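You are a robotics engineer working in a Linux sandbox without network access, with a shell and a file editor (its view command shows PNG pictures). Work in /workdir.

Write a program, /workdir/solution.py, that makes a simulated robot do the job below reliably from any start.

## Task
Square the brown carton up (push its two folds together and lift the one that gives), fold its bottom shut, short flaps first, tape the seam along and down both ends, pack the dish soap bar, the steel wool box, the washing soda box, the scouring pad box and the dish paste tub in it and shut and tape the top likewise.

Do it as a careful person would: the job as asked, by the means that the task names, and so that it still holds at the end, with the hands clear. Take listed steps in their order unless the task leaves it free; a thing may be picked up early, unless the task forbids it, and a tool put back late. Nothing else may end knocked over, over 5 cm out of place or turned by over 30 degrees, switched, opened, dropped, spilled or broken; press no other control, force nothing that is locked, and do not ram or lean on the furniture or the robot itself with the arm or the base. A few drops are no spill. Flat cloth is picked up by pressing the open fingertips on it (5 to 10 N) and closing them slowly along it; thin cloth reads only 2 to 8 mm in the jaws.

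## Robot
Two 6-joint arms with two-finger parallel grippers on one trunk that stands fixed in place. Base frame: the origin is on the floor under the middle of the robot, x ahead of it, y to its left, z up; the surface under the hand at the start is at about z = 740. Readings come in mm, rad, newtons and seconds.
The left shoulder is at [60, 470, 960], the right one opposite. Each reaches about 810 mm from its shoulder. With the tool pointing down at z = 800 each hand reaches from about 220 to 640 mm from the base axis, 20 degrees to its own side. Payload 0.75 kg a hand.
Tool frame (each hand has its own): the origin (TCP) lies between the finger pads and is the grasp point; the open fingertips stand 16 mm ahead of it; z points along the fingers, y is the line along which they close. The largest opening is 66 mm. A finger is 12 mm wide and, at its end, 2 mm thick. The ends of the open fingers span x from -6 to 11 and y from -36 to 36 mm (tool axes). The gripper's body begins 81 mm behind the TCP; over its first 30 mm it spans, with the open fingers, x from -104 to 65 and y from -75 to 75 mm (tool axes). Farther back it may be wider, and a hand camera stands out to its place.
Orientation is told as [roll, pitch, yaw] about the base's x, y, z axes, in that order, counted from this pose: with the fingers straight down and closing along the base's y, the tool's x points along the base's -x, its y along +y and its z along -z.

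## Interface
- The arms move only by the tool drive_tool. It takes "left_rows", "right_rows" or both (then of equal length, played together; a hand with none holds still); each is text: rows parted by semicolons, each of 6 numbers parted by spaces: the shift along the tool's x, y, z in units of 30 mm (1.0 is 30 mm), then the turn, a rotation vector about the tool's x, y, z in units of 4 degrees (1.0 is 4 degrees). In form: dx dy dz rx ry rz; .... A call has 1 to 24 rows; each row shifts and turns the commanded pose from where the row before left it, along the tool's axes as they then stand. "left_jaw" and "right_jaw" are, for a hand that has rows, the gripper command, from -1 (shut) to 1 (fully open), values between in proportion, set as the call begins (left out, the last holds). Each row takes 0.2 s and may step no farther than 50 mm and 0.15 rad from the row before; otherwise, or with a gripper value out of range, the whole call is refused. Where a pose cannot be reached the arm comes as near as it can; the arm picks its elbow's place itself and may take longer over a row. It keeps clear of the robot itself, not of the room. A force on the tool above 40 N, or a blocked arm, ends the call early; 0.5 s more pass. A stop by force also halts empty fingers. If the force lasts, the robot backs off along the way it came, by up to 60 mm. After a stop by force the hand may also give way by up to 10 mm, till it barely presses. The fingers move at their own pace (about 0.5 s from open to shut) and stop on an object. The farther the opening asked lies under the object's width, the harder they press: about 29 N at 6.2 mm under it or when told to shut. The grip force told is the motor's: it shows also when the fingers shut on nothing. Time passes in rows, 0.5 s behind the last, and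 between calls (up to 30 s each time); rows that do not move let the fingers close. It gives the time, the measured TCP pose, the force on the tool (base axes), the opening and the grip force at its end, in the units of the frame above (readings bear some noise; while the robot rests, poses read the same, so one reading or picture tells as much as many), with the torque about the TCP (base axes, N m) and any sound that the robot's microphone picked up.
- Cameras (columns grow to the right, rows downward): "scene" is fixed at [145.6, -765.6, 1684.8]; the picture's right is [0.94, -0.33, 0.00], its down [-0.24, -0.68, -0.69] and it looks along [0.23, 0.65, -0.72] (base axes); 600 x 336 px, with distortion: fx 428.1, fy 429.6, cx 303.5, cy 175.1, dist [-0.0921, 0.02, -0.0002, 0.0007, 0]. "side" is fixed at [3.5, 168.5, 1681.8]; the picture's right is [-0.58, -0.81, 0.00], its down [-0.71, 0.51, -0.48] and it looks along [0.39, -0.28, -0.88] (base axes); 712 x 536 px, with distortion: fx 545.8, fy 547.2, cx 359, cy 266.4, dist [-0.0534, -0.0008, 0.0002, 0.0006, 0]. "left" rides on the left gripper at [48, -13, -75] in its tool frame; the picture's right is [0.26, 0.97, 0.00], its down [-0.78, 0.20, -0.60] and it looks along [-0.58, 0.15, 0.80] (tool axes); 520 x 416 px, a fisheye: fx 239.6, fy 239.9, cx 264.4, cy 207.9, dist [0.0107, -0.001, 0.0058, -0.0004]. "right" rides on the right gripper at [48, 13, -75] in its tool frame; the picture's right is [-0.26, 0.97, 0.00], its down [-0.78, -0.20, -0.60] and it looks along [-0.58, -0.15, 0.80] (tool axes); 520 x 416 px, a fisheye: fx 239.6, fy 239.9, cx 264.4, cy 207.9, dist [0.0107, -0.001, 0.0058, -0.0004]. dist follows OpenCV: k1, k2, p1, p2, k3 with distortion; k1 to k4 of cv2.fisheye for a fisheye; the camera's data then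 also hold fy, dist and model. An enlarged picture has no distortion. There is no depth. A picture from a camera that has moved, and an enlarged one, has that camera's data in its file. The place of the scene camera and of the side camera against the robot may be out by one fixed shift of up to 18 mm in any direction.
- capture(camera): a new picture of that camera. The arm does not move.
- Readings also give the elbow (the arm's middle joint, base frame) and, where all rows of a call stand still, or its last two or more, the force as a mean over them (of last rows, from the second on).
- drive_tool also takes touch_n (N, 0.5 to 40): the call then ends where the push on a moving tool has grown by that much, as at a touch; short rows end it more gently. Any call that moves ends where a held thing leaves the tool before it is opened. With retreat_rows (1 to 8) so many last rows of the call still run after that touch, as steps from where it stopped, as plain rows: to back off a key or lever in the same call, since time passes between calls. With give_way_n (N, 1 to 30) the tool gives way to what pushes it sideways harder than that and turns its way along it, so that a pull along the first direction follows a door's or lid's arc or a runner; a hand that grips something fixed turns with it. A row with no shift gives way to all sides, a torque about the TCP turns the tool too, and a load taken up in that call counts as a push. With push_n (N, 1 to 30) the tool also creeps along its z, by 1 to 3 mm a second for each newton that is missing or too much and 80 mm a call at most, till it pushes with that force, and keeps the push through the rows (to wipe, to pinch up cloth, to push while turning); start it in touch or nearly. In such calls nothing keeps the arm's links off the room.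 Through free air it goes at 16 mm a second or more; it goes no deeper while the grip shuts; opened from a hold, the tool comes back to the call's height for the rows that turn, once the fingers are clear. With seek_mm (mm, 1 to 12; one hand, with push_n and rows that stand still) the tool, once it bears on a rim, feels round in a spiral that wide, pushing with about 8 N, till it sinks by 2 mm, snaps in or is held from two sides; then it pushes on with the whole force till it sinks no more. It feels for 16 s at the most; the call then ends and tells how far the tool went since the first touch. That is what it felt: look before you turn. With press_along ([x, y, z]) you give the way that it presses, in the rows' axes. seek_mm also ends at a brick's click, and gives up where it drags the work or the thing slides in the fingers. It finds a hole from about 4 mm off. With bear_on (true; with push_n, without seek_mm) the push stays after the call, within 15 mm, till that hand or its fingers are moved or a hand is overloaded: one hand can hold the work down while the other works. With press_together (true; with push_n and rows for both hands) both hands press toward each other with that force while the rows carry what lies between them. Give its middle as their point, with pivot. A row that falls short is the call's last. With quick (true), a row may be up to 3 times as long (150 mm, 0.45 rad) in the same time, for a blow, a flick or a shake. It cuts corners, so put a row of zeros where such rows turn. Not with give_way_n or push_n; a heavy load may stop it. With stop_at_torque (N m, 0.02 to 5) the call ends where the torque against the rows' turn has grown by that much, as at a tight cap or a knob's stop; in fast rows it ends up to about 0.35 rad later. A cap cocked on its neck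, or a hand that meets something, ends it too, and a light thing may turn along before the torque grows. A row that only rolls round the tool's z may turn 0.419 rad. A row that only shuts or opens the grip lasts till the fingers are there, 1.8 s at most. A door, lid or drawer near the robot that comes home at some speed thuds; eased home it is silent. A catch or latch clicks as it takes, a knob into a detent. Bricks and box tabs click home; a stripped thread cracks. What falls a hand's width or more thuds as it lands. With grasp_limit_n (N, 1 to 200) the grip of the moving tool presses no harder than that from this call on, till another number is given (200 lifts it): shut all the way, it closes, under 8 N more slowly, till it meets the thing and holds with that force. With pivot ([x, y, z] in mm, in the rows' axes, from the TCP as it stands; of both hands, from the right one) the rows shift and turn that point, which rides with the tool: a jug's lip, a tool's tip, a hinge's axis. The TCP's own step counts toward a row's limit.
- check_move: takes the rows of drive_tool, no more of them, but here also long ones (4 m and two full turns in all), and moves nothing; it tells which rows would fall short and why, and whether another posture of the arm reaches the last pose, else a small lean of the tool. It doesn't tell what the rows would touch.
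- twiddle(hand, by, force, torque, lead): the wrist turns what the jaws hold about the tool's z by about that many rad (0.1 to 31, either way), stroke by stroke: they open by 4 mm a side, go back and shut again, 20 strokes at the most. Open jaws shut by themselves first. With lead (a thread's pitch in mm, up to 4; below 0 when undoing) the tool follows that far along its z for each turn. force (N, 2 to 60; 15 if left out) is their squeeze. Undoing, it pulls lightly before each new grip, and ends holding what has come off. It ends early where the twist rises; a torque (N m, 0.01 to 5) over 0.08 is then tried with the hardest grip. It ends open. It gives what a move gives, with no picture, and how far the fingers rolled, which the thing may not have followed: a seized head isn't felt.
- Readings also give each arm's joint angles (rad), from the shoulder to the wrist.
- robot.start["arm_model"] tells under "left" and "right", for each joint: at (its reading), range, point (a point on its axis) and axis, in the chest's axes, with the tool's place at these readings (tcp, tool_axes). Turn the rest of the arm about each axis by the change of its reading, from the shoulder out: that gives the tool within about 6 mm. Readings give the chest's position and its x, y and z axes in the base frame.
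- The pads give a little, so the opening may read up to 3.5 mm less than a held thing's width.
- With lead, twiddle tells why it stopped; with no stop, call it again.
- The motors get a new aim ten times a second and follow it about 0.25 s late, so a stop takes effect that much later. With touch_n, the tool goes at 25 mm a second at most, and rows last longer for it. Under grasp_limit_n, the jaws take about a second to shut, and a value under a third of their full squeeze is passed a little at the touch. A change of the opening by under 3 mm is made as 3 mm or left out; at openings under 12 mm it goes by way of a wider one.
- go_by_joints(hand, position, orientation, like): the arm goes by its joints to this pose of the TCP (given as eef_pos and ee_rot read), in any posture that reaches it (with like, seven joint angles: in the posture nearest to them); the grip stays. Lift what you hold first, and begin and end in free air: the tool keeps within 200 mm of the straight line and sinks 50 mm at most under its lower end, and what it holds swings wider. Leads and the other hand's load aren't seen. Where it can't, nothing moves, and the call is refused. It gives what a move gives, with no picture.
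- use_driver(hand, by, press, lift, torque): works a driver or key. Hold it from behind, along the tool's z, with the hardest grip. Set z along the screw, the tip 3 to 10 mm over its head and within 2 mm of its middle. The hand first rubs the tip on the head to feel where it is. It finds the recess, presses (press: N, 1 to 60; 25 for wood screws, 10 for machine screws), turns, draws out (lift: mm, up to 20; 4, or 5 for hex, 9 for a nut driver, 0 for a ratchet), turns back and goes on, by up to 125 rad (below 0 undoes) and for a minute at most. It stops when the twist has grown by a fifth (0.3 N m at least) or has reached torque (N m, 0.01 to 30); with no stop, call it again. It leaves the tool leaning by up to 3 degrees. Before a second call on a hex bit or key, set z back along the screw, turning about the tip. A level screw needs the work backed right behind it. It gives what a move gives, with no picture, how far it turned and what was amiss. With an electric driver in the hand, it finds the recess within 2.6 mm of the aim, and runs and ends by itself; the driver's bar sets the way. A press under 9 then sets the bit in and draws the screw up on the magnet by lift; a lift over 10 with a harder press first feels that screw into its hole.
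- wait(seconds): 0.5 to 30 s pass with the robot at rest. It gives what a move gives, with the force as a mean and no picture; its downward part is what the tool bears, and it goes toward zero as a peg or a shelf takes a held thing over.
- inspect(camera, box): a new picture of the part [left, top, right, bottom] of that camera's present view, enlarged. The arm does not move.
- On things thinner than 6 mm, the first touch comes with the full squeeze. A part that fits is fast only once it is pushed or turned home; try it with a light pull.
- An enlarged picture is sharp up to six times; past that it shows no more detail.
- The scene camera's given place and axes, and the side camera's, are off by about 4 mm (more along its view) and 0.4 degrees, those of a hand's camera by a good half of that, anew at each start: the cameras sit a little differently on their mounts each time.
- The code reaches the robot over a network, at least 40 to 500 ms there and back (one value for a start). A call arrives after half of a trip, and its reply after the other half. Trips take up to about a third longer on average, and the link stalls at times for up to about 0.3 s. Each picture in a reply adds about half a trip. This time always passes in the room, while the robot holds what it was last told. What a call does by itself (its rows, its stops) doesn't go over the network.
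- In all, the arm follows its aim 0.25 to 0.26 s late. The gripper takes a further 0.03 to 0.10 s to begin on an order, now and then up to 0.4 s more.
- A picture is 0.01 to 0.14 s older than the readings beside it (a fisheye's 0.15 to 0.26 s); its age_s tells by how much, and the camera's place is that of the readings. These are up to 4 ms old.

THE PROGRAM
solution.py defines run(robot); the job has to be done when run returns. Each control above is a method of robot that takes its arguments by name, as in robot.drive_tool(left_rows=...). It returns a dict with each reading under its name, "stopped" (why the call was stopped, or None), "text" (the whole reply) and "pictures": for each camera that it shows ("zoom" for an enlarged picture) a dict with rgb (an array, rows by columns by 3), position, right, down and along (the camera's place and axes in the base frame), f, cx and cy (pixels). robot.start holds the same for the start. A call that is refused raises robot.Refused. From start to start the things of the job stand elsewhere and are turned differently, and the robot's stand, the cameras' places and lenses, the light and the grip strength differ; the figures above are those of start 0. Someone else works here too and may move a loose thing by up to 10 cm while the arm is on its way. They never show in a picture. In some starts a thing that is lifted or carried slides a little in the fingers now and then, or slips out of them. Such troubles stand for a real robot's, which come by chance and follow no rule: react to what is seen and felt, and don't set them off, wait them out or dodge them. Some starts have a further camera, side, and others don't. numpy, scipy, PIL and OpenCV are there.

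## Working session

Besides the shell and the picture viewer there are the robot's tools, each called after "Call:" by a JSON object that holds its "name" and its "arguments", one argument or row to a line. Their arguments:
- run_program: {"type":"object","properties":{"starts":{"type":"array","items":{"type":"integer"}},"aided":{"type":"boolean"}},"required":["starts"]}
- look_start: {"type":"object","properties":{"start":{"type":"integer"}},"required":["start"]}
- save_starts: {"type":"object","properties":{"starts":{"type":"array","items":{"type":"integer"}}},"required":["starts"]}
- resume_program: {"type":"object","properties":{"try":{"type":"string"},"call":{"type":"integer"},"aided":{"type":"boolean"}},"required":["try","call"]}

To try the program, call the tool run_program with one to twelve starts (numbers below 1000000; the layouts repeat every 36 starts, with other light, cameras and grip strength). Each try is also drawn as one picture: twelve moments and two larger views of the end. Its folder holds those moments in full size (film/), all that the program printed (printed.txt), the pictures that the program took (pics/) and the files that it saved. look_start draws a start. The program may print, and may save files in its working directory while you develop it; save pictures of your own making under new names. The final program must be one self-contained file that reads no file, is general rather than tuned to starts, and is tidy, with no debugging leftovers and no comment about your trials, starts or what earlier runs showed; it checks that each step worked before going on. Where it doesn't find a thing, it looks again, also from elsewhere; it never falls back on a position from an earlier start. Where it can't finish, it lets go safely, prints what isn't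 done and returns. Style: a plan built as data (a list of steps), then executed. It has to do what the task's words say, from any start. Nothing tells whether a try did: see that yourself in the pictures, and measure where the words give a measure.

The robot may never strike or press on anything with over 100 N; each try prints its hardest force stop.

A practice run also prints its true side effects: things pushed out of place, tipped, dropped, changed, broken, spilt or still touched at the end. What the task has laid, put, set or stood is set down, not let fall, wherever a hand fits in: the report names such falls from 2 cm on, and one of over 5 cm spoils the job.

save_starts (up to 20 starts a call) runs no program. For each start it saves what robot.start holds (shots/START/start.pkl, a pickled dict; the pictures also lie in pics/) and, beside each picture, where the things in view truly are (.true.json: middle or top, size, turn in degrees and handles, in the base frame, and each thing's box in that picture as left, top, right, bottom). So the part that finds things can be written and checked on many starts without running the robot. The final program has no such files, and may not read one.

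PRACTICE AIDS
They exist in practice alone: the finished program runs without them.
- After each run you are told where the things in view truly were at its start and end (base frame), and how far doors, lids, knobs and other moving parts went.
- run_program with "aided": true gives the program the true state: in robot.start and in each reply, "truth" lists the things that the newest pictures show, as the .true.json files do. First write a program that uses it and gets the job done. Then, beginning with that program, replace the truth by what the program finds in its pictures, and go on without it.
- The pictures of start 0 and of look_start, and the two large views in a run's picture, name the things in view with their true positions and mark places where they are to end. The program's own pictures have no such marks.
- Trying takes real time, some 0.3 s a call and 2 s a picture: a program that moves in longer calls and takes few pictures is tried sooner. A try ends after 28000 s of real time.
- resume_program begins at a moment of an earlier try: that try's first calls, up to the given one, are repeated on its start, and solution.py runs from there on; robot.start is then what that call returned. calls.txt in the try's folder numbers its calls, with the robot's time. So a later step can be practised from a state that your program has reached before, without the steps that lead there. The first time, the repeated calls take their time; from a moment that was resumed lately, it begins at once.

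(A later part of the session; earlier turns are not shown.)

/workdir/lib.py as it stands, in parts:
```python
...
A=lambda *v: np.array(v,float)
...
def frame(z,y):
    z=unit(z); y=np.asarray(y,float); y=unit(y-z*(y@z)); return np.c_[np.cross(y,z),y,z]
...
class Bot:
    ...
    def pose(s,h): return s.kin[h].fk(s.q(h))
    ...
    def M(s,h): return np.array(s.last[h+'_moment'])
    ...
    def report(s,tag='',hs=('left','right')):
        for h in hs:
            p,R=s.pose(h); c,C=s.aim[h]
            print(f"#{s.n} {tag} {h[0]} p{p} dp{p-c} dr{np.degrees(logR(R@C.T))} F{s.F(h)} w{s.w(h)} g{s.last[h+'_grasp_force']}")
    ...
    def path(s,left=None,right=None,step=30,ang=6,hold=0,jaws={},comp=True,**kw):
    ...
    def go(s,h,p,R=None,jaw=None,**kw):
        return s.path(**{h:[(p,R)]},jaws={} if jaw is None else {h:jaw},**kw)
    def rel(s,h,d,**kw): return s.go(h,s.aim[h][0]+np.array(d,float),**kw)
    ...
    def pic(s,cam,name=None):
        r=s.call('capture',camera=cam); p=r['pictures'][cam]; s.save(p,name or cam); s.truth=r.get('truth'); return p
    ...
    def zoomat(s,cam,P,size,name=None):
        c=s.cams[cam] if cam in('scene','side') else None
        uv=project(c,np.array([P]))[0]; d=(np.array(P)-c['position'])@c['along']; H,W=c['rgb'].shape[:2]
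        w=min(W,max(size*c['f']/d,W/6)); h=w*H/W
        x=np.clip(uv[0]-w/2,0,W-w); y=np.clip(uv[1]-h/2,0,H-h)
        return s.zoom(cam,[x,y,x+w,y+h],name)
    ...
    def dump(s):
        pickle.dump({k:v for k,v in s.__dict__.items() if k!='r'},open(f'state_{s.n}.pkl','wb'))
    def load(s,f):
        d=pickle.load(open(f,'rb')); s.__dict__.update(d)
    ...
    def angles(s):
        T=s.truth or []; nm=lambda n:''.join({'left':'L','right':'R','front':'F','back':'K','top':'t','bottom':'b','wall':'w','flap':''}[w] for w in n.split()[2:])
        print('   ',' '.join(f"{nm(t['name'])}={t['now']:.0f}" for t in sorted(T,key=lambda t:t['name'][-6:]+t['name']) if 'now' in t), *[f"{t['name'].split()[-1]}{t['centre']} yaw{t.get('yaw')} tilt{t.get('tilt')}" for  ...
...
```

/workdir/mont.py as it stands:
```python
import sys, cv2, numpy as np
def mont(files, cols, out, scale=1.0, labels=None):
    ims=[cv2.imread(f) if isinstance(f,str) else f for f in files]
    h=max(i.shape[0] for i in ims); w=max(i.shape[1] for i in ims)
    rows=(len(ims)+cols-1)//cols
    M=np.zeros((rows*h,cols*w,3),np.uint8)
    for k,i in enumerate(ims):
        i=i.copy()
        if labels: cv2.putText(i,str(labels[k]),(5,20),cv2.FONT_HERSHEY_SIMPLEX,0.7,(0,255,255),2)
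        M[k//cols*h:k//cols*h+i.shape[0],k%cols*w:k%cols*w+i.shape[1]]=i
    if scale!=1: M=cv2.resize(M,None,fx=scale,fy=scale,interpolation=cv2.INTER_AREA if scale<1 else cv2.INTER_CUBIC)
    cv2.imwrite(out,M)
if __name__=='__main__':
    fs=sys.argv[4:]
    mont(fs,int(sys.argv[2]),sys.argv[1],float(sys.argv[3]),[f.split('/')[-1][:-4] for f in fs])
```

```bash
cd /workdir; ls; cat lib.py
```

```text
__pycache__
ba.py
ba17.pkl
ba2.py
ba20.pkl
camerr.py
fr.py
fr2.py
lib.py
mont.py
pics
runs
shots
solution.py
start0
tb.py
v
import numpy as np, cv2, pickle, os
from scipy.spatial.transform import Rotation as Rot
np.set_printoptions(precision=1, suppress=True, linewidth=170)
R0=np.diag([-1.,1.,-1.])
A=lambda *v: np.array(v,float)
def unit(v): v=np.asarray(v,float); return v/np.linalg.norm(v)
def rv(v): return Rot.from_rotvec(v).as_matrix()
def logR(R): return Rot.from_matrix(R).as_rotvec()
def Rz(d): return rv([0,0,np.radians(d)])
def Ry(d): return rv([0,np.radians(d),0])
def Rx(d): return rv([np.radians(d),0,0])
def rpy(r): return Rot.from_euler('xyz',r).as_matrix()@R0
def torpy(R): return Rot.from_matrix(R@R0).as_euler('xyz')
def frame(z,y):
    z=unit(z); y=np.asarray(y,float); y=unit(y-z*(y@z)); return np.c_[np.cross(y,z),y,z]
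def framex(z,x):
    z=unit(z); x=np.asarray(x,float); x=unit(x-z*(x@z)); return np.c_[x,np.cross(z,x),z]
class Kin:
    def __init__(s,start,h):
        m=start['arm_model'][h]; k=[0,1,3,4,5,6]
        s.at=np.array(m['at'])[k]; s.rng=np.array(m['range'])[k]
        s.pt=np.array(m['point'])[k]+A(0,0,960); s.ax=np.array([unit(a) for a in np.array(m['axis'])[k]])
        s.p=np.array(m['tcp'])+A(0,0,960); u,_,vt=np.linalg.svd(np.array(m['tool_axes']).T); s.R=u@vt
    def fk(s,q,jac=False):
        R=np.eye(3); t=np.zeros(3); P=[];X=[]
        for i in range(6):
            P.append(R@s.pt[i]+t); X.append(R@s.ax[i])
            Q=cv2.Rodrigues(s.ax[i]*(q[i]-s.at[i]))[0]
            t=R@(s.pt[i]-Q@s.pt[i])+t; R=R@Q
        p=R@s.p+t; R=R@s.R
        if not jac: return p,R
        P=np.array(P);X=np.array(X)
        return p,R,np.r_[np.cross(X,p-P).T,X.T],P
    def ik(s,p,R,q0,n=40):
        q=np.array(q0,float); W=A(1,1,1,200,200,200)
        for _ in range(n):
            pp,RR,J,_=s.fk(q,True)
            e=np.r_[p-pp,cv2.Rodrigues(R@RR.T)[0].ravel()]*W
            if np.abs(e).max()<0.05: break
            J=J*W[:,None]
            d=np.linalg.solve(J.T@J+100*np.eye(6),J.T@e)
            d*=min(1,0.3/np.abs(d).max())
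            q=np.clip(q+d,s.rng[:,0],s.rng[:,1])
        return q,np.linalg.norm(e)
LAG=A(2.5,8.,7.,1.,4.,2.)/1000
CAL20={'left':np.radians([.9,.5,-.5,-2.2,-.3,3.4]),'right':np.radians([.3,.1,0,-.5,-.3,.2])}
class Bot:
    def __init__(s,robot,cal=None):
        s.r=robot; s.last=robot.start; s.n=0; s.truth=None
        if 'arm_model' not in robot.start: return
        H=('left','right')
        s.kin={h:Kin(robot.start,h) for h in H}; s.cams=dict(robot.start['pictures'])
        s.dq=cal or {h:np.zeros(6) for h in H}
        s.cmd={h:s.read(h) for h in H}; s.qa={h:s.q(h) for h in H}; s.aim={h:s.pose(h) for h in H}
        s.dirn={h:np.zeros(6) for h in H}; s.trim={h:np.zeros(6) for h in H}
    def read(s,h): return np.array(s.last[h+'_eef_pos']),rpy(s.last[h+'_ee_rot'])
    def q(s,h):
        q=np.array(s.last[h+'_joint angles'])[[0,1,3,4,5,6]]
        return s.kin[h].ik(*s.read(h),q,2)[0]+s.dq[h]
    def pose(s,h): return s.kin[h].fk(s.q(h))
    def F(s,h): return np.array(s.last[h+'_force'])
    def M(s,h): return np.array(s.last[h+'_moment'])
    def w(s,h): return s.last[h+'_grip_width']
    def call(s,name,**k):
        r=getattr(s.r,name)(**k); s.n+=1
        if 'left_eef_pos' in r: s.last=r
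        ex=[l for l in r['text'].split('\n') if not l.startswith(('t:','left_','right_','chest','left joints','right joints','truth','stops so far')) and 'of its own' not in l and l!='taken' and l.strip()]
        if ex: print(f'  [{s.n}]',' | '.join(ex).replace('the force on the tool changed by as much as was asked','touch').split('; the commanded')[0][:200])
        return r
    def report(s,tag='',hs=('left','right')):
        for h in hs:
            p,R=s.pose(h); c,C=s.aim[h]
            print(f"#{s.n} {tag} {h[0]} p{p} dp{p-c} dr{np.degrees(logR(R@C.T))} F{s.F(h)} w{s.w(h)} g{s.last[h+'_grasp_force']}")
    def command(s,h,q,dirn):
        _,_,_,P=s.kin[h].fk(q,True); load=np.hypot(*(P[4]-P[1])[:2])/62
        lag=LAG+A(0,1.3e-3*load,0,0,0,0); sag=A(0,1.8e-3*load-4.9e-3,0,0,0,0)
        return s.kin[h].fk(q-s.dq[h]+lag*dirn-sag+s.trim[h])
    def path(s,left=None,right=None,step=30,ang=6,hold=0,jaws={},comp=True,**kw):
        W={h:w for h,w in(('left',left),('right',right)) if w}
        cur={h:s.aim[h] for h in W}; seq={h:[] for h in W}
        for i in range(max(len(w) for w in W.values())):
            tg={h:W[h][min(i,len(W[h])-1)] for h in W}
            tg={h:(np.array(t[0],float),cur[h][1] if t[1] is None else t[1]) for h,t in tg.items()}
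            n=1
            for h in W:
                n=max(n,int(np.ceil(np.linalg.norm(tg[h][0]-cur[h][0])/step-1e-6)),int(np.ceil(np.degrees(np.linalg.norm(logR(cur[h][1].T@tg[h][1])))/ang-1e-6)))
            for h in W:
                (p0,Ra),(p1,Rb)=cur[h],tg[h]; v=logR(Ra.T@Rb)
                seq[h]+=[(p0+(p1-p0)*k/n,Ra@rv(v*k/n)) for k in range(1,n+1)]
                cur[h]=tg[h]
        for h in W: seq[h]+=[seq[h][-1]]*hold
        S={}
        for h in W:
            q=s.qa[h]; d=s.dirn[h]; m=9; worst=0; dq=0; S[h]=[]
            for p1,R1 in seq[h]:
                q1,e=s.kin[h].ik(p1,R1,q); dq=max(dq,np.abs(q1-q).max()); m=min(m,abs(q1[4])); worst=max(worst,e)
                if comp: d=np.clip(d+(q1-q)/0.005,-1,1)
                q=q1; S[h].append(((p1,R1),q,d,s.command(h,q,d)))
            if m<0.15 or worst>1 or dq>0.5: print(f'IKWARN #{s.n+1} {h} minq5 {m:.2f} err {worst:.0f} dq {dq:.2f} q',np.round(q,2).tolist())
        return s.play(S,jaws,**kw)
    def play(s,S,jaws={},**kw):
        N=len(next(iter(S.values()))); nc=-(-N//24); sz=-(-N//nc)
        for a in range(0,N,sz):
            k=dict(kw); c0=dict(s.cmd)
            for h in S:
                p,R=s.cmd[h]; rows=[]
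                for _,_,_,(p1,R1) in S[h][a:a+sz]:
                    d=R.T@(p1-p); w=logR(R.T@R1); d*=min(1,49/(np.linalg.norm(d)+1e-9)); w*=min(1,0.148/(np.linalg.norm(w)+1e-9))
                    rows.append(' '.join(f'{x:.5f}' for x in np.r_[d/30,np.degrees(w)/4])); p,R=p+R@d,R@rv(w)
                k[h+'_rows']=';'.join(rows); s.cmd[h]=(p,R)
                if h in jaws: k[h+'_jaw']=float(np.clip(jaws[h]/33-1,-1,1))
            r=s.call('drive_tool',**k)
            if r['stopped'] or 'out of reach' in r['text']:
                for h in S:
                    pts=[c0[h]]+[x[3] for x in S[h][a:a+sz]]; p=s.read(h)[0]; best=None
                    for i,((pa,Ra),(pb,Rb)) in enumerate(zip(pts,pts[1:])):
                        d=pb-pa; t=np.clip((p-pa)@d/max(d@d,1e-6),0,1); c=pa+t*d; e=np.linalg.norm(c-p)
                        if best is None or e<best[0]: best=(e,c,Ra@rv(t*logR(Ra.T@Rb)),i)
                    s.cmd[h]=best[1:3]; s.qa[h]=s.q(h); s.aim[h]=(s.pose(h)[0],S[h][a+best[3]][0][1]); s.dirn[h]=S[h][a+best[3]][2]*0
                s.report('stop',list(S))
                return False
            for h in S: s.aim[h],s.qa[h],s.dirn[h],_=S[h][min(a+sz,N)-1]
            if 'push_n' in kw or 'give_way_n' in kw:
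                for h in S: s.cmd[h]=s.read(h); s.qa[h]=s.q(h); s.aim[h]=s.pose(h); s.dirn[h]=np.zeros(6)
        return True
    def settle(s,*hs,tol=1.5,n=3):
        for _ in range(n):
            S={}
            for h in hs:
                if np.linalg.norm(s.pose(h)[0]-s.aim[h][0])<tol: continue
                e=s.qa[h]-s.q(h); d=s.dirn[h].copy(); big=abs(e)>0.0015
                same=big&(np.sign(e)*d>0.5); s.trim[h]=s.trim[h]+e*same+e*big*~same*0.5; d[big]=np.sign(e[big])
                S[h]=[(s.aim[h],s.qa[h],d,s.command(h,s.qa[h],d))]*2
            if not S: break
            s.play(S)
    def go(s,h,p,R=None,jaw=None,**kw):
        return s.path(**{h:[(p,R)]},jaws={} if jaw is None else {h:jaw},**kw)
    def rel(s,h,d,**kw): return s.go(h,s.aim[h][0]+np.array(d,float),**kw)
    def jaw(s,h,w,**kw): return s.go(h,s.aim[h][0],jaw=w,hold=2,**kw)
    def joints(s,h,p,R,like=None):
        q,e=s.kin[h].ik(A(*p),R,s.qa[h] if like is None else like,100); pc,Rc=s.command(h,q,np.zeros(6))
        s.call('go_by_joints',hand=h,position=pc.tolist(),orientation=torpy(Rc).tolist(),like=np.insert(q,2,0).tolist())
        s.cmd[h]=(pc,Rc); s.aim[h]=(A(*p),R); s.qa[h]=q; s.dirn[h]=np.zeros(6)
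    def pic(s,cam,name=None):
        r=s.call('capture',camera=cam); p=r['pictures'][cam]; s.save(p,name or cam); s.truth=r.get('truth'); return p
    def zoom(s,cam,box,name=None):
        r=s.call('inspect',camera=cam,box=[int(x) for x in box]); p=r['pictures']['zoom']; s.save(p,name or 'z'+cam); s.truth=r.get('truth'); return p
    def zoomat(s,cam,P,size,name=None):
        c=s.cams[cam] if cam in('scene','side') else None
        uv=project(c,np.array([P]))[0]; d=(np.array(P)-c['position'])@c['along']; H,W=c['rgb'].shape[:2]
        w=min(W,max(size*c['f']/d,W/6)); h=w*H/W
        x=np.clip(uv[0]-w/2,0,W-w); y=np.clip(uv[1]-h/2,0,H-h)
        return s.zoom(cam,[x,y,x+w,y+h],name)
    def save(s,p,name):
        cv2.imwrite(f'{s.n:03d}_{name}.png',p['rgb'][:,:,::-1])
        pickle.dump(({k:v for k,v in p.items() if k!='rgb'},{k:v for k,v in s.last.items() if k!='pictures'}),open(f'{s.n:03d}_{name}.pkl','wb'))
    def dump(s):
        pickle.dump({k:v for k,v in s.__dict__.items() if k!='r'},open(f'state_{s.n}.pkl','wb'))
    def load(s,f):
        d=pickle.load(open(f,'rb')); s.__dict__.update(d)
    def T(s,name):
        for t in s.last.get('truth') or []:
            if t['name']==name: return t
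    def angles(s):
        T=s.truth or []; nm=lambda n:''.join({'left':'L','right':'R','front':'F','back':'K','top':'t','bottom':'b','wall':'w','flap':''}[w] for w in n.split()[2:])
        print('   ',' '.join(f"{nm(t['name'])}={t['now']:.0f}" for t in sorted(T,key=lambda t:t['name'][-6:]+t['name']) if 'now' in t), *[f"{t['name'].split()[-1]}{t['centre']} yaw{t.get('yaw')} tilt{t.get('tilt')}" for t in T if t['name'] in('brown carton','red tape gun')])
def project(c,P):
    X=(np.asarray(P,float)-c['position'])@np.c_[c['right'],c['down'],c['along']]
    d=c.get('dist'); fy=c.get('fy',c['f'])
    if c.get('model')=='fisheye':
        r=np.hypot(X[...,0],X[...,1])+1e-9; t=np.arctan2(r,X[...,2]); t2=t*t
        k=t*(1+t2*(d[0]+t2*(d[1]+t2*(d[2]+t2*d[3]))))/r; x,y=X[...,0]*k,X[...,1]*k
    else:
        x,y=X[...,0]/X[...,2],X[...,1]/X[...,2]
        if d is not None:
            r2=x*x+y*y; k=1+r2*(d[0]+r2*(d[1]+r2*d[4]))
            x,y=x*k+2*d[2]*x*y+d[3]*(r2+2*x*x),y*k+d[2]*(r2+2*y*y)+2*d[3]*x*y
    return np.stack([c['f']*x+c['cx'],fy*y+c['cy']],-1)
def rays(c,uv):
    uv=np.asarray(uv,float); x=(uv[...,0]-c['cx'])/c['f']; y=(uv[...,1]-c['cy'])/c.get('fy',c['f']); d=c.get('dist')
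    if c.get('model')=='fisheye':
        r=np.hypot(x,y)+1e-9; t=r.copy()
        for _ in range(8): t2=t*t; t=r/(1+t2*(d[0]+t2*(d[1]+t2*(d[2]+t2*d[3]))))
        X=np.stack([x/r*np.sin(t),y/r*np.sin(t),np.cos(t)],-1)
    else:
        if d is not None:
            x0,y0=x,y
            for _ in range(8):
                r2=x*x+y*y; k=1+r2*(d[0]+r2*(d[1]+r2*d[4]))
                x,y=(x0-2*d[2]*x*y-d[3]*(r2+2*x*x))/k,(y0-d[2]*(r2+2*y*y)-2*d[3]*x*y)/k
        X=np.stack([x,y,np.ones_like(x)],-1); X=X/np.linalg.norm(X,axis=-1,keepdims=True)
    return X@np.c_[c['right'],c['down'],c['along']].T
def onplane(c,uv,z):
    d=rays(c,uv); return c['position']+d*((z-c['position'][2])/d[...,2])[...,None]
def topview(c,z,x0=200,x1=950,y0=-450,y1=400,res=1.5):
    xs=np.arange(x1,x0,-res); ys=np.arange(y1,y0,-res); Y,X=np.meshgrid(ys,xs)
    uv=project(c,np.stack([X,Y,np.full_like(X,z)],-1)).astype(np.float32)
    return cv2.remap(c['rgb'],uv[...,0],uv[...,1],cv2.INTER_CUBIC)
def loadpic(f):
    f=f.rsplit('.',1)[0]; c,last=pickle.load(open(f+'.pkl','rb')); c['rgb']=cv2.imread(f+'.png')[:,:,::-1].copy(); c['last']=last; return c
```

```bash
cd /workdir; cat solution.py; ls runs; ls runs/011_start20; cat runs/011_start20/printed.txt | head -80
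```

```text
import sys; sys.path.insert(0,'/workdir')
from lib import *
def T(psi,phi):
    a,f=np.radians([psi,phi]); return frame([np.cos(a)*np.cos(f),np.sin(a)*np.cos(f),-np.sin(f)],[-np.sin(a),np.cos(a),0])
def run(robot):
    b=Bot(robot,CAL20); C=A(600,-40,800)
    def see(C=C,s=450): b.zoomat('side',C,s); b.angles()
    b.go('left',[350,350,1000],R0)
    R=T(60,45)
    b.go('right',[640,-170,850],R); b.go('right',[677,-135,815],R); b.go('right',[677,-135,779],R,step=10); b.report('',['right']); see()
    R=T(65,48)
    b.go('right',[590,-125,779],R,step=10); see(); 
    b.go('right',[612,-125,779],R,step=10); b.go('right',[620,-108,768],R,step=10); b.settle('right'); see(); b.pic('right')
    b.jaw('right',0); b.report('',['right']); see()
    b.dump()
    b.rel('right',[0,0,60],step=10,hold=3); b.report('',['right']); see(); b.pic('right')
    b.go('right',[450,-150,1050],T(50,48),hold=3); b.report('',['right']); print(b.q('right')); b.pic('side'); b.pic('right')
    b.dump()
003_start20
004_start0
005_start2
005_start4
006_start3
007_start20
008_start20
009_start17
009_start20
010_start20
011_start20
005_zside.pkl
005_zside.png
007_zside.pkl
007_zside.png
013_zside.pkl
013_zside.png
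014_right.pkl
014_right.png
016_zside.pkl
016_zside.png
018_zside.pkl
018_zside.png
019_right.pkl
019_right.png
021_side.pkl
021_side.png
022_right.pkl
022_right.png
calls.txt
film
film.png
pics
printed.txt
solution.py
state_16.pkl
state_22.pkl
#4  r p[ 677.4 -133.5  777.2] dp[ 0.4  1.5 -1.8] dr[-0.1  0.2  0.2] F[-12.2  -4.3   3.3] w66.0 g0.0
    Kw=178 Kb=0 Rb=-0 Kt=0 Ft=0 Lt=0 Rw=2 carton[441.0, 70.0, 742.0] yaw-90.0 tilt0 gun[661.0, -21.0, 769.0] yaw90.0 tilt0
    Kw=178 Kb=0 Rb=-0 Kt=0 Ft=0 Lt=0 Lw=2 Rw=2 carton[441.0, 70.0, 742.0] yaw-90.0 tilt0 gun[636.0, -16.0, 769.0] yaw69.0 tilt0
    Kw=178 Kb=0 Rb=-0 Kt=0 Ft=0 Lt=0 Rw=2 carton[441.0, 70.0, 742.0] yaw-90.0 tilt0 gun[636.0, -16.0, 769.0] yaw69.0 tilt0
#15  r p[ 620.4 -108.6  767.8] dp[ 0.4 -0.6 -0.2] dr[-0.1 -0.1  0.1] F[4.4 2.9 0.7] w21.9 g32.7
    Kw=178 Kb=0 Fb=0 Kt=0 Ft=0 Lt=0 Lw=2 carton[441.0, 70.0, 742.0] yaw-90.0 tilt0 gun[642.0, -17.0, 769.0] yaw67.0 tilt0
#17  r p[ 615.5 -111.1  809.7] dp[ -4.5  -3.1 -18.3] dr[-1.   1.6  0. ] F[10.1  4.6 -8.3] w21.6 g33.2
    Kw=178 Kb=0 Fb=0 Kt=0 Ft=0 Lt=0 Lw=2 carton[441.0, 70.0, 742.0] yaw-90.0 tilt0 gun[639.0, -20.0, 795.0] yaw65.0 tilt10
  [20] stopped in row 5 (right hand): the force on the tool passed its limit at 40 N (the readings are from after the stop)
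#20 stop r p[ 555.3 -128.7  791.5] dp[0. 0. 0.] dr[-4.8  7.8 -2.4] F[-6.3 -2.4 -1.9] w21.9 g33.6
#20  r p[ 555.3 -128.7  791.5] dp[0. 0. 0.] dr[-4.8  7.8 -2.4] F[-6.3 -2.4 -1.9] w21.9 g33.6
[ 0.5  0.8  1.3  0.7  0.6 -1. ]
```

```bash
cd /workdir; python3 mont.py v/a.png 3 0.8 runs/011_start20/013_zside.png runs/011_start20/016_zside.png runs/011_start20/018_zside.png runs/011_start20/014_right.png runs/011_start20/019_right.png runs/011_start20/021_side.png
```

```text
(no output)
```

View /workdir/v/a.png

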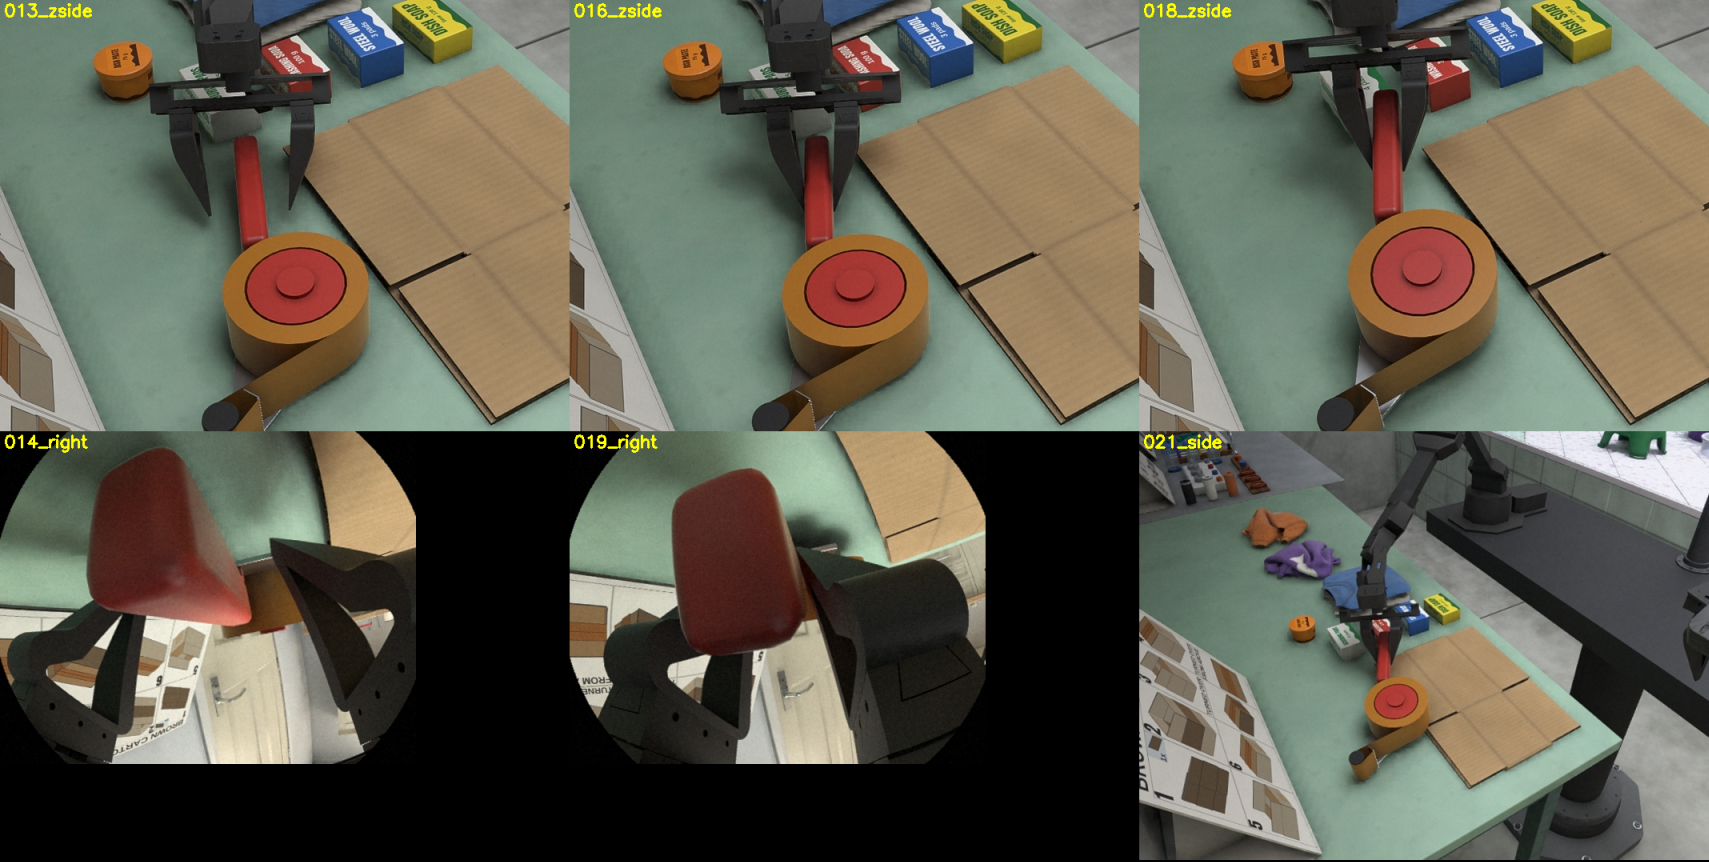

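```bash
cd /workdir; ls runs/011_start20/film runs/011_start20/pics; cat runs/011_start20/calls.txt | tail -8 | cut -c1-400
```

```text
runs/011_start20/film:
00_0s.png
01_0s.png
02_6s.png
03_6s.png
04_11s.png
05_11s.png
06_16s.png
07_16s.png
08_23s.png
09_23s.png
10_23s.png
11_23s.png

runs/011_start20/pics:
000_left.json
000_left.png
000_right.json
000_right.png
000_scene.json
000_scene.png
000_side.json
000_side.png
006_zoom.json
006_zoom.png
009_zoom.json
009_zoom.png
016_zoom.json
016_zoom.png
017_right.json
017_right.png
019_zoom.json
019_zoom.png
021_zoom.json
021_zoom.png
022_right.json
022_right.png
025_side.json
025_side.png
026_right.json
026_right.png
15 18.2 s drive_tool
16 18.3 s inspect
17 20.8 s drive_tool
18 20.9 s inspect
19 21.0 s capture
20 22.5 s drive_tool
21 22.6 s capture
22 22.8 s capture
```

View /workdir/runs/011_start20/film.png

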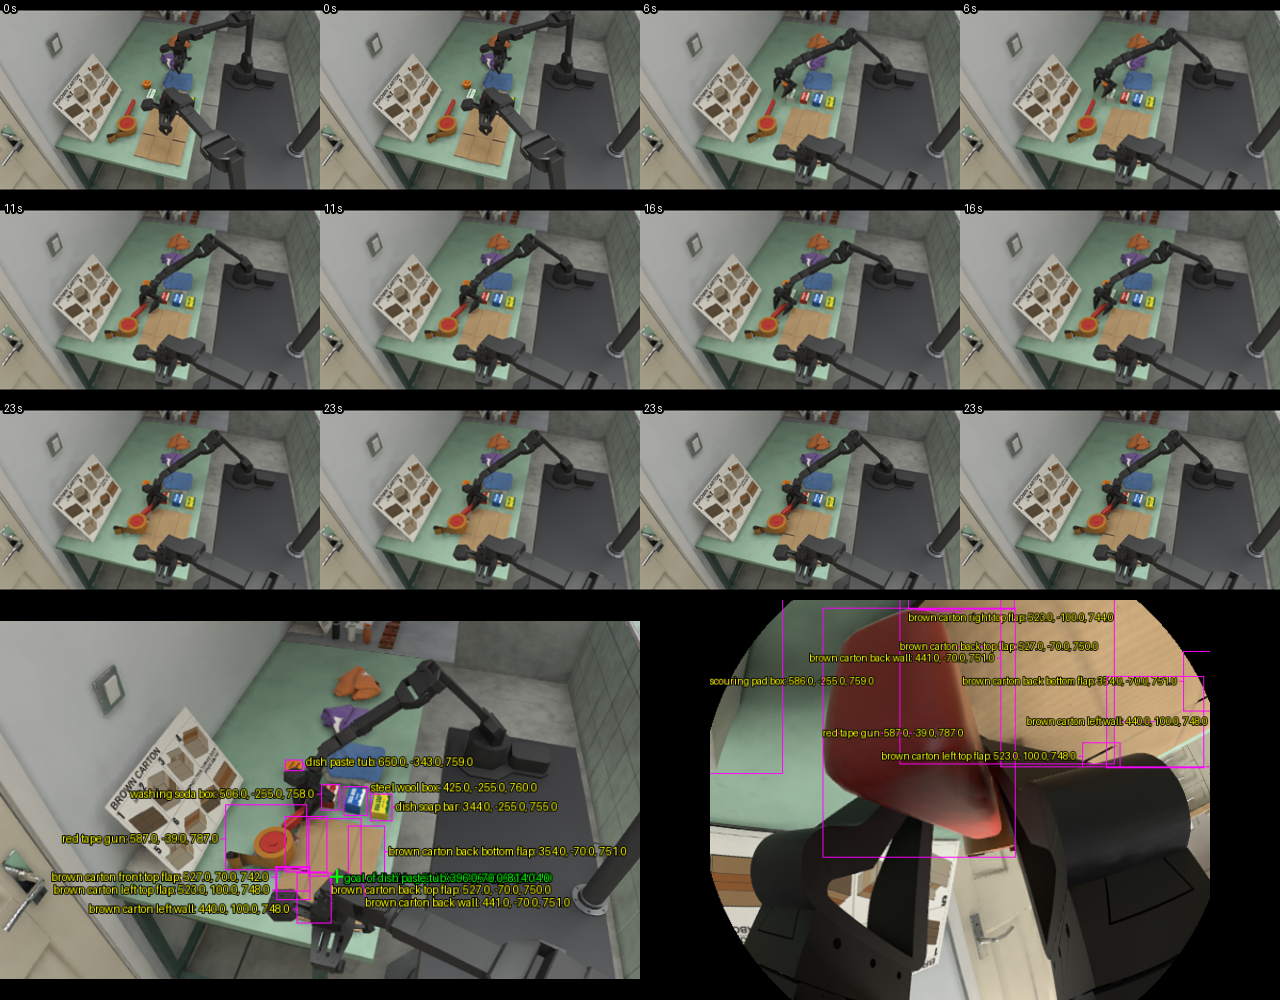

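```bash
cd /workdir; cat > solution.py <<'E'
import sys; sys.path.insert(0,'/workdir')
from lib import *
def T(psi,phi):
    a,f=np.radians([psi,phi]); return frame([np.cos(a)*np.cos(f),np.sin(a)*np.cos(f),-np.sin(f)],[-np.sin(a),np.cos(a),0])
def run(robot):
    b=Bot(robot); b.load('/workdir/runs/011_start20/state_16.pkl')
    def see(C,s=450): b.zoomat('side',C,s); b.angles()
    for i in range(7):
        ok=b.rel('right',[0,0,30],step=10,hold=3); b.report('',['right']); print(b.M('right')*100)
        if i%2 or not ok: see(b.pose('right')[0]+A(10,90,0))
        if not ok: break
    b.pic('right'); b.pic('scene')
E
```

```text
(no output)
```

Call:
{"name": "resume_program", "arguments": {
  "try": "011_start20",
  "call": 16,
  "aided": true
}}

```text
start 20: the program ran to its end; ended at 32 s after 12 calls; force stops 0; side effects: ct gun is still touched; picture: runs/012_start20/film.png
truly, at the start (base frame, mm): brown carton middle [441.0, 70.0, 742.0], turned -90.0 degrees; dish soap bar middle [344.0, -255.0, 755.0], turned -88.0 degrees; brown carton inside top [396.0, 70.0, 813.0], turned -90.0 degrees; steel wool box middle [425.0, -255.0, 760.0], turned -92.0 degrees; washing soda box middle [506.0, -255.0, 758.0], turned -89.0 degrees; scouring pad box middle [587.0, -255.0, 759.0], turned -91.0 degrees; dish paste tub middle [650.0, -343.0, 759.0], turned -104.0 degrees; brown carton left wall middle [441.0, 100.0, 748.0], turned to 2.0 degrees (shut 90.0, open 0.0); brown carton left bottom flap middle [359.0, 100.0, 748.0], turned to 0.0 degrees (shut 90.0, open 0.0); folded blue t-shirt middle [461.0, -424.0, 770.0], turned -89.0 degrees; brown carton front bottom flap middle [355.0, 70.0, 742.0], turned to 0.0 degrees (shut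 90.0, open 0.0); folded cream t-shirt middle [467.0, -419.0, 750.0], turned -91.0 degrees; brown carton left top flap middle [523.0, 100.0, 748.0], turned to 0.0 degrees (shut 90.0, open 0.0); brown carton front top flap middle [527.0, 70.0, 742.0], turned to 0.0 degrees (shut 90.0, open 0.0); brown carton back wall middle [441.0, -70.0, 751.0], turned to 178.0 degrees (shut 90.0, open 0.0); brown carton back bottom flap middle [355.0, -70.0, 751.0], turned to 0.0 degrees (shut 90.0, open 0.0)
truly, at the end (base frame, mm): brown carton middle [441.0, 70.0, 742.0], turned -90.0 degrees; dish soap bar middle [344.0, -255.0, 755.0], turned -88.0 degrees; brown carton inside top [396.0, 70.0, 813.0], turned -90.0 degrees; steel wool box middle [425.0, -255.0, 760.0], turned -92.0 degrees; washing soda box middle [506.0, -255.0, 758.0], turned -89.0 degrees; scouring pad box middle [586.0, -255.0, 759.0], turned -90.0 degrees; dish paste tub middle [650.0, -343.0, 759.0], turned -104.0 degrees; red tape gun middle [628.0, -47.0, 879.0], turned 66.0 degrees; brown carton back top flap middle [527.0, -70.0, 751.0], turned to 0.0 degrees (shut 90.0, open 0.0); brown carton back wall middle [441.0, -70.0, 751.0], turned to 178.0 degrees (shut 90.0, open 0.0); brown carton front top flap middle [527.0, 70.0, 742.0], turned to 0.0 degrees (shut 90.0, open 0.0); carton leaflet middle [895.0, -60.0, 873.0], turned -90.0 degrees; brown carton left top flap middle [523.0, 100.0, 748.0], turned to 0.0 degrees (shut 90.0, open 0.0); brown carton back bottom flap middle [355.0, -70.0, 751.0], turned to 0.0 degrees (shut 90.0, open 0.0); brown carton left wall middle [441.0, 100.0, 748.0], turned to 2.0 degrees (shut 90.0, open 0.0); brown carton left bottom flap middle [359.0, 100.0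, 748.0], turned to 0.0 degrees (shut 90.0, open 0.0)
truly, parts that move: brown carton left wall turns from 90 (shut) to 0 (open) degrees: 2 at the start, 2 to 2 on the way, 2 at the end; brown carton left bottom flap turns from 90 (shut) to 0 (open) degrees: 0 at the start, 0 to 0 on the way, 0 at the end; brown carton front bottom flap turns from 90 (shut) to 0 (open) degrees: 0 at the start, 0 to 0 on the way, 0 at the end; brown carton left top flap turns from 90 (shut) to 0 (open) degrees: 0 at the start, 0 to 0 on the way, 0 at the end; brown carton front top flap turns from 90 (shut) to 0 (open) degrees: 0 at the start, 0 to 0 on the way, 0 at the end; brown carton back wall turns from 90 (shut) to 0 (open) degrees: 178 at the start, 178 to 178 on the way, 178 at the end; brown carton back bottom flap turns from 90 (shut) to 0 (open) degrees: 0 at the start, 0 to 0 on the way, 0 at the end; brown carton right wall turns from 90 (shut) to 0 (open) degrees: 2 at the start, 2 to 2 on the way, 2 at the end
#17  r p[ 615.  -111.1  778.3] dp[ -5.   -3.1 -19.7] dr[-0.9  1.5  0.2] F[11.   5.5 -9.4] w21.6 g33.1
[-25. -10.  -4.]
#18  r p[ 614.4 -111.3  807.5] dp[ -5.6  -3.3 -20.5] dr[-1.1  2.   0.1] F[ 3.7  2.2 -8.2] w21.6 g32.7
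[-23. -13. -15.]
    Kw=178 Kb=0 Rb=-0 Kt=0 Ft=0 Lt=0 Rw=2 carton[441.0, 70.0, 742.0] yaw-90.0 tilt0 gun[638.0, -20.0, 794.0] yaw65.0 tilt10
#20  r p[ 616.1 -111.1  841.2] dp[ -3.9  -3.1 -16.8] dr[-1.   1.3  0.4] F[ 4.   1.5 -8.3] w21.6 g32.8
[-20. -11.  -4.]
#21  r p[ 616.5 -110.9  868.2] dp[ -3.5  -2.9 -19.8] dr[-1.   1.4  0.3] F[ 1.2  0.  -8.7] w21.6 g33.2
[-22.  -6.  -9.]
    Kw=178 Kb=0 Rb=-0 Kt=0 Ft=0 Lt=0 Rw=2 carton[441.0, 70.0, 742.0] yaw-90.0 tilt0 gun[638.0, -24.0, 830.0] yaw65.0 tilt26
#23  r p[ 618.1 -109.9  899.4] dp[ -1.9  -1.9 -18.6] dr[-1.1  1.5  0.3] F[ 0.7  0.3 -8.4] w21.6 g33.5
[-23. -14. -10.]
#24  r p[ 617.5 -109.9  926. ] dp[ -2.5  -1.9 -22. ] dr[-1.1  1.6  0.4] F[ 1.7  2.4 -8. ] w21.6 g32.9
[-19.  -7.  -6.]
    Kw=178 Kb=0 Rb=-0 Kt=0 Ft=0 Lt=0 Rw=2 carton[441.0, 70.0, 742.0] yaw-90.0 tilt0 gun[633.0, -35.0, 863.0] yaw66.0 tilt44
#26  r p[ 618.6 -109.4  956.2] dp[ -1.4  -1.4 -21.8] dr[-1.2  1.7  0.4] F[ 1.8  1.3 -7.9] w21.6 g32.9
[-16.  -7.  -6.]
```

```bash
cd /workdir
cat > solution.py <<'E'
import sys; sys.path.insert(0,'/workdir')
from lib import *
def T(psi,phi):
    a,f=np.radians([psi,phi]); return frame([np.cos(a)*np.cos(f),np.sin(a)*np.cos(f),-np.sin(f)],[-np.sin(a),np.cos(a),0])
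def run(robot):
    b=Bot(robot); b.load('/workdir/runs/011_start20/state_16.pkl')
    def see(C,s=450):
        b.zoomat('side',C,s); g=[t for t in b.truth if t['name']=='red tape gun']
        if g:
            p,R=b.pose('right'); d=R.T@(A(*g[0]['centre'])-p); print('gun in tool',d,'alpha',np.degrees(np.arctan2(-d[0],d[2])).round(1),g[0].get('tilt'))
    b.rel('right',[0,0,300],step=10,hold=3); b.report('',['right']);  see(b.pose('right')[0]+A(10,30,-120))
    b.go('right',[520,-120,1100],T(40,48),step=10,ang=3,hold=3); b.report('',['right']); print(b.M('right')*100); see(b.pose('right')[0]+A(10,30,-120))
    b.rel('right',[0,0,-30],step=10,hold=3); b.report('down',['right']); print(b.M('right')*100)
    b.rel('right',[0,0,30],step=10,hold=3); b.report('up',['right']); print(b.M('right')*100)
    for phi in(30,15,0,15,30,48,65):
        b.go('right',[520,-120,1100],T(40,phi),ang=3,hold=3); b.report(f'phi{phi}',['right']); print(b.M('right')*100); see(b.pose('right')[0]+A(10,30,-120))
    b.pic('right'); b.pic('scene'); b.dump()
E
```

```text
(no output)
```

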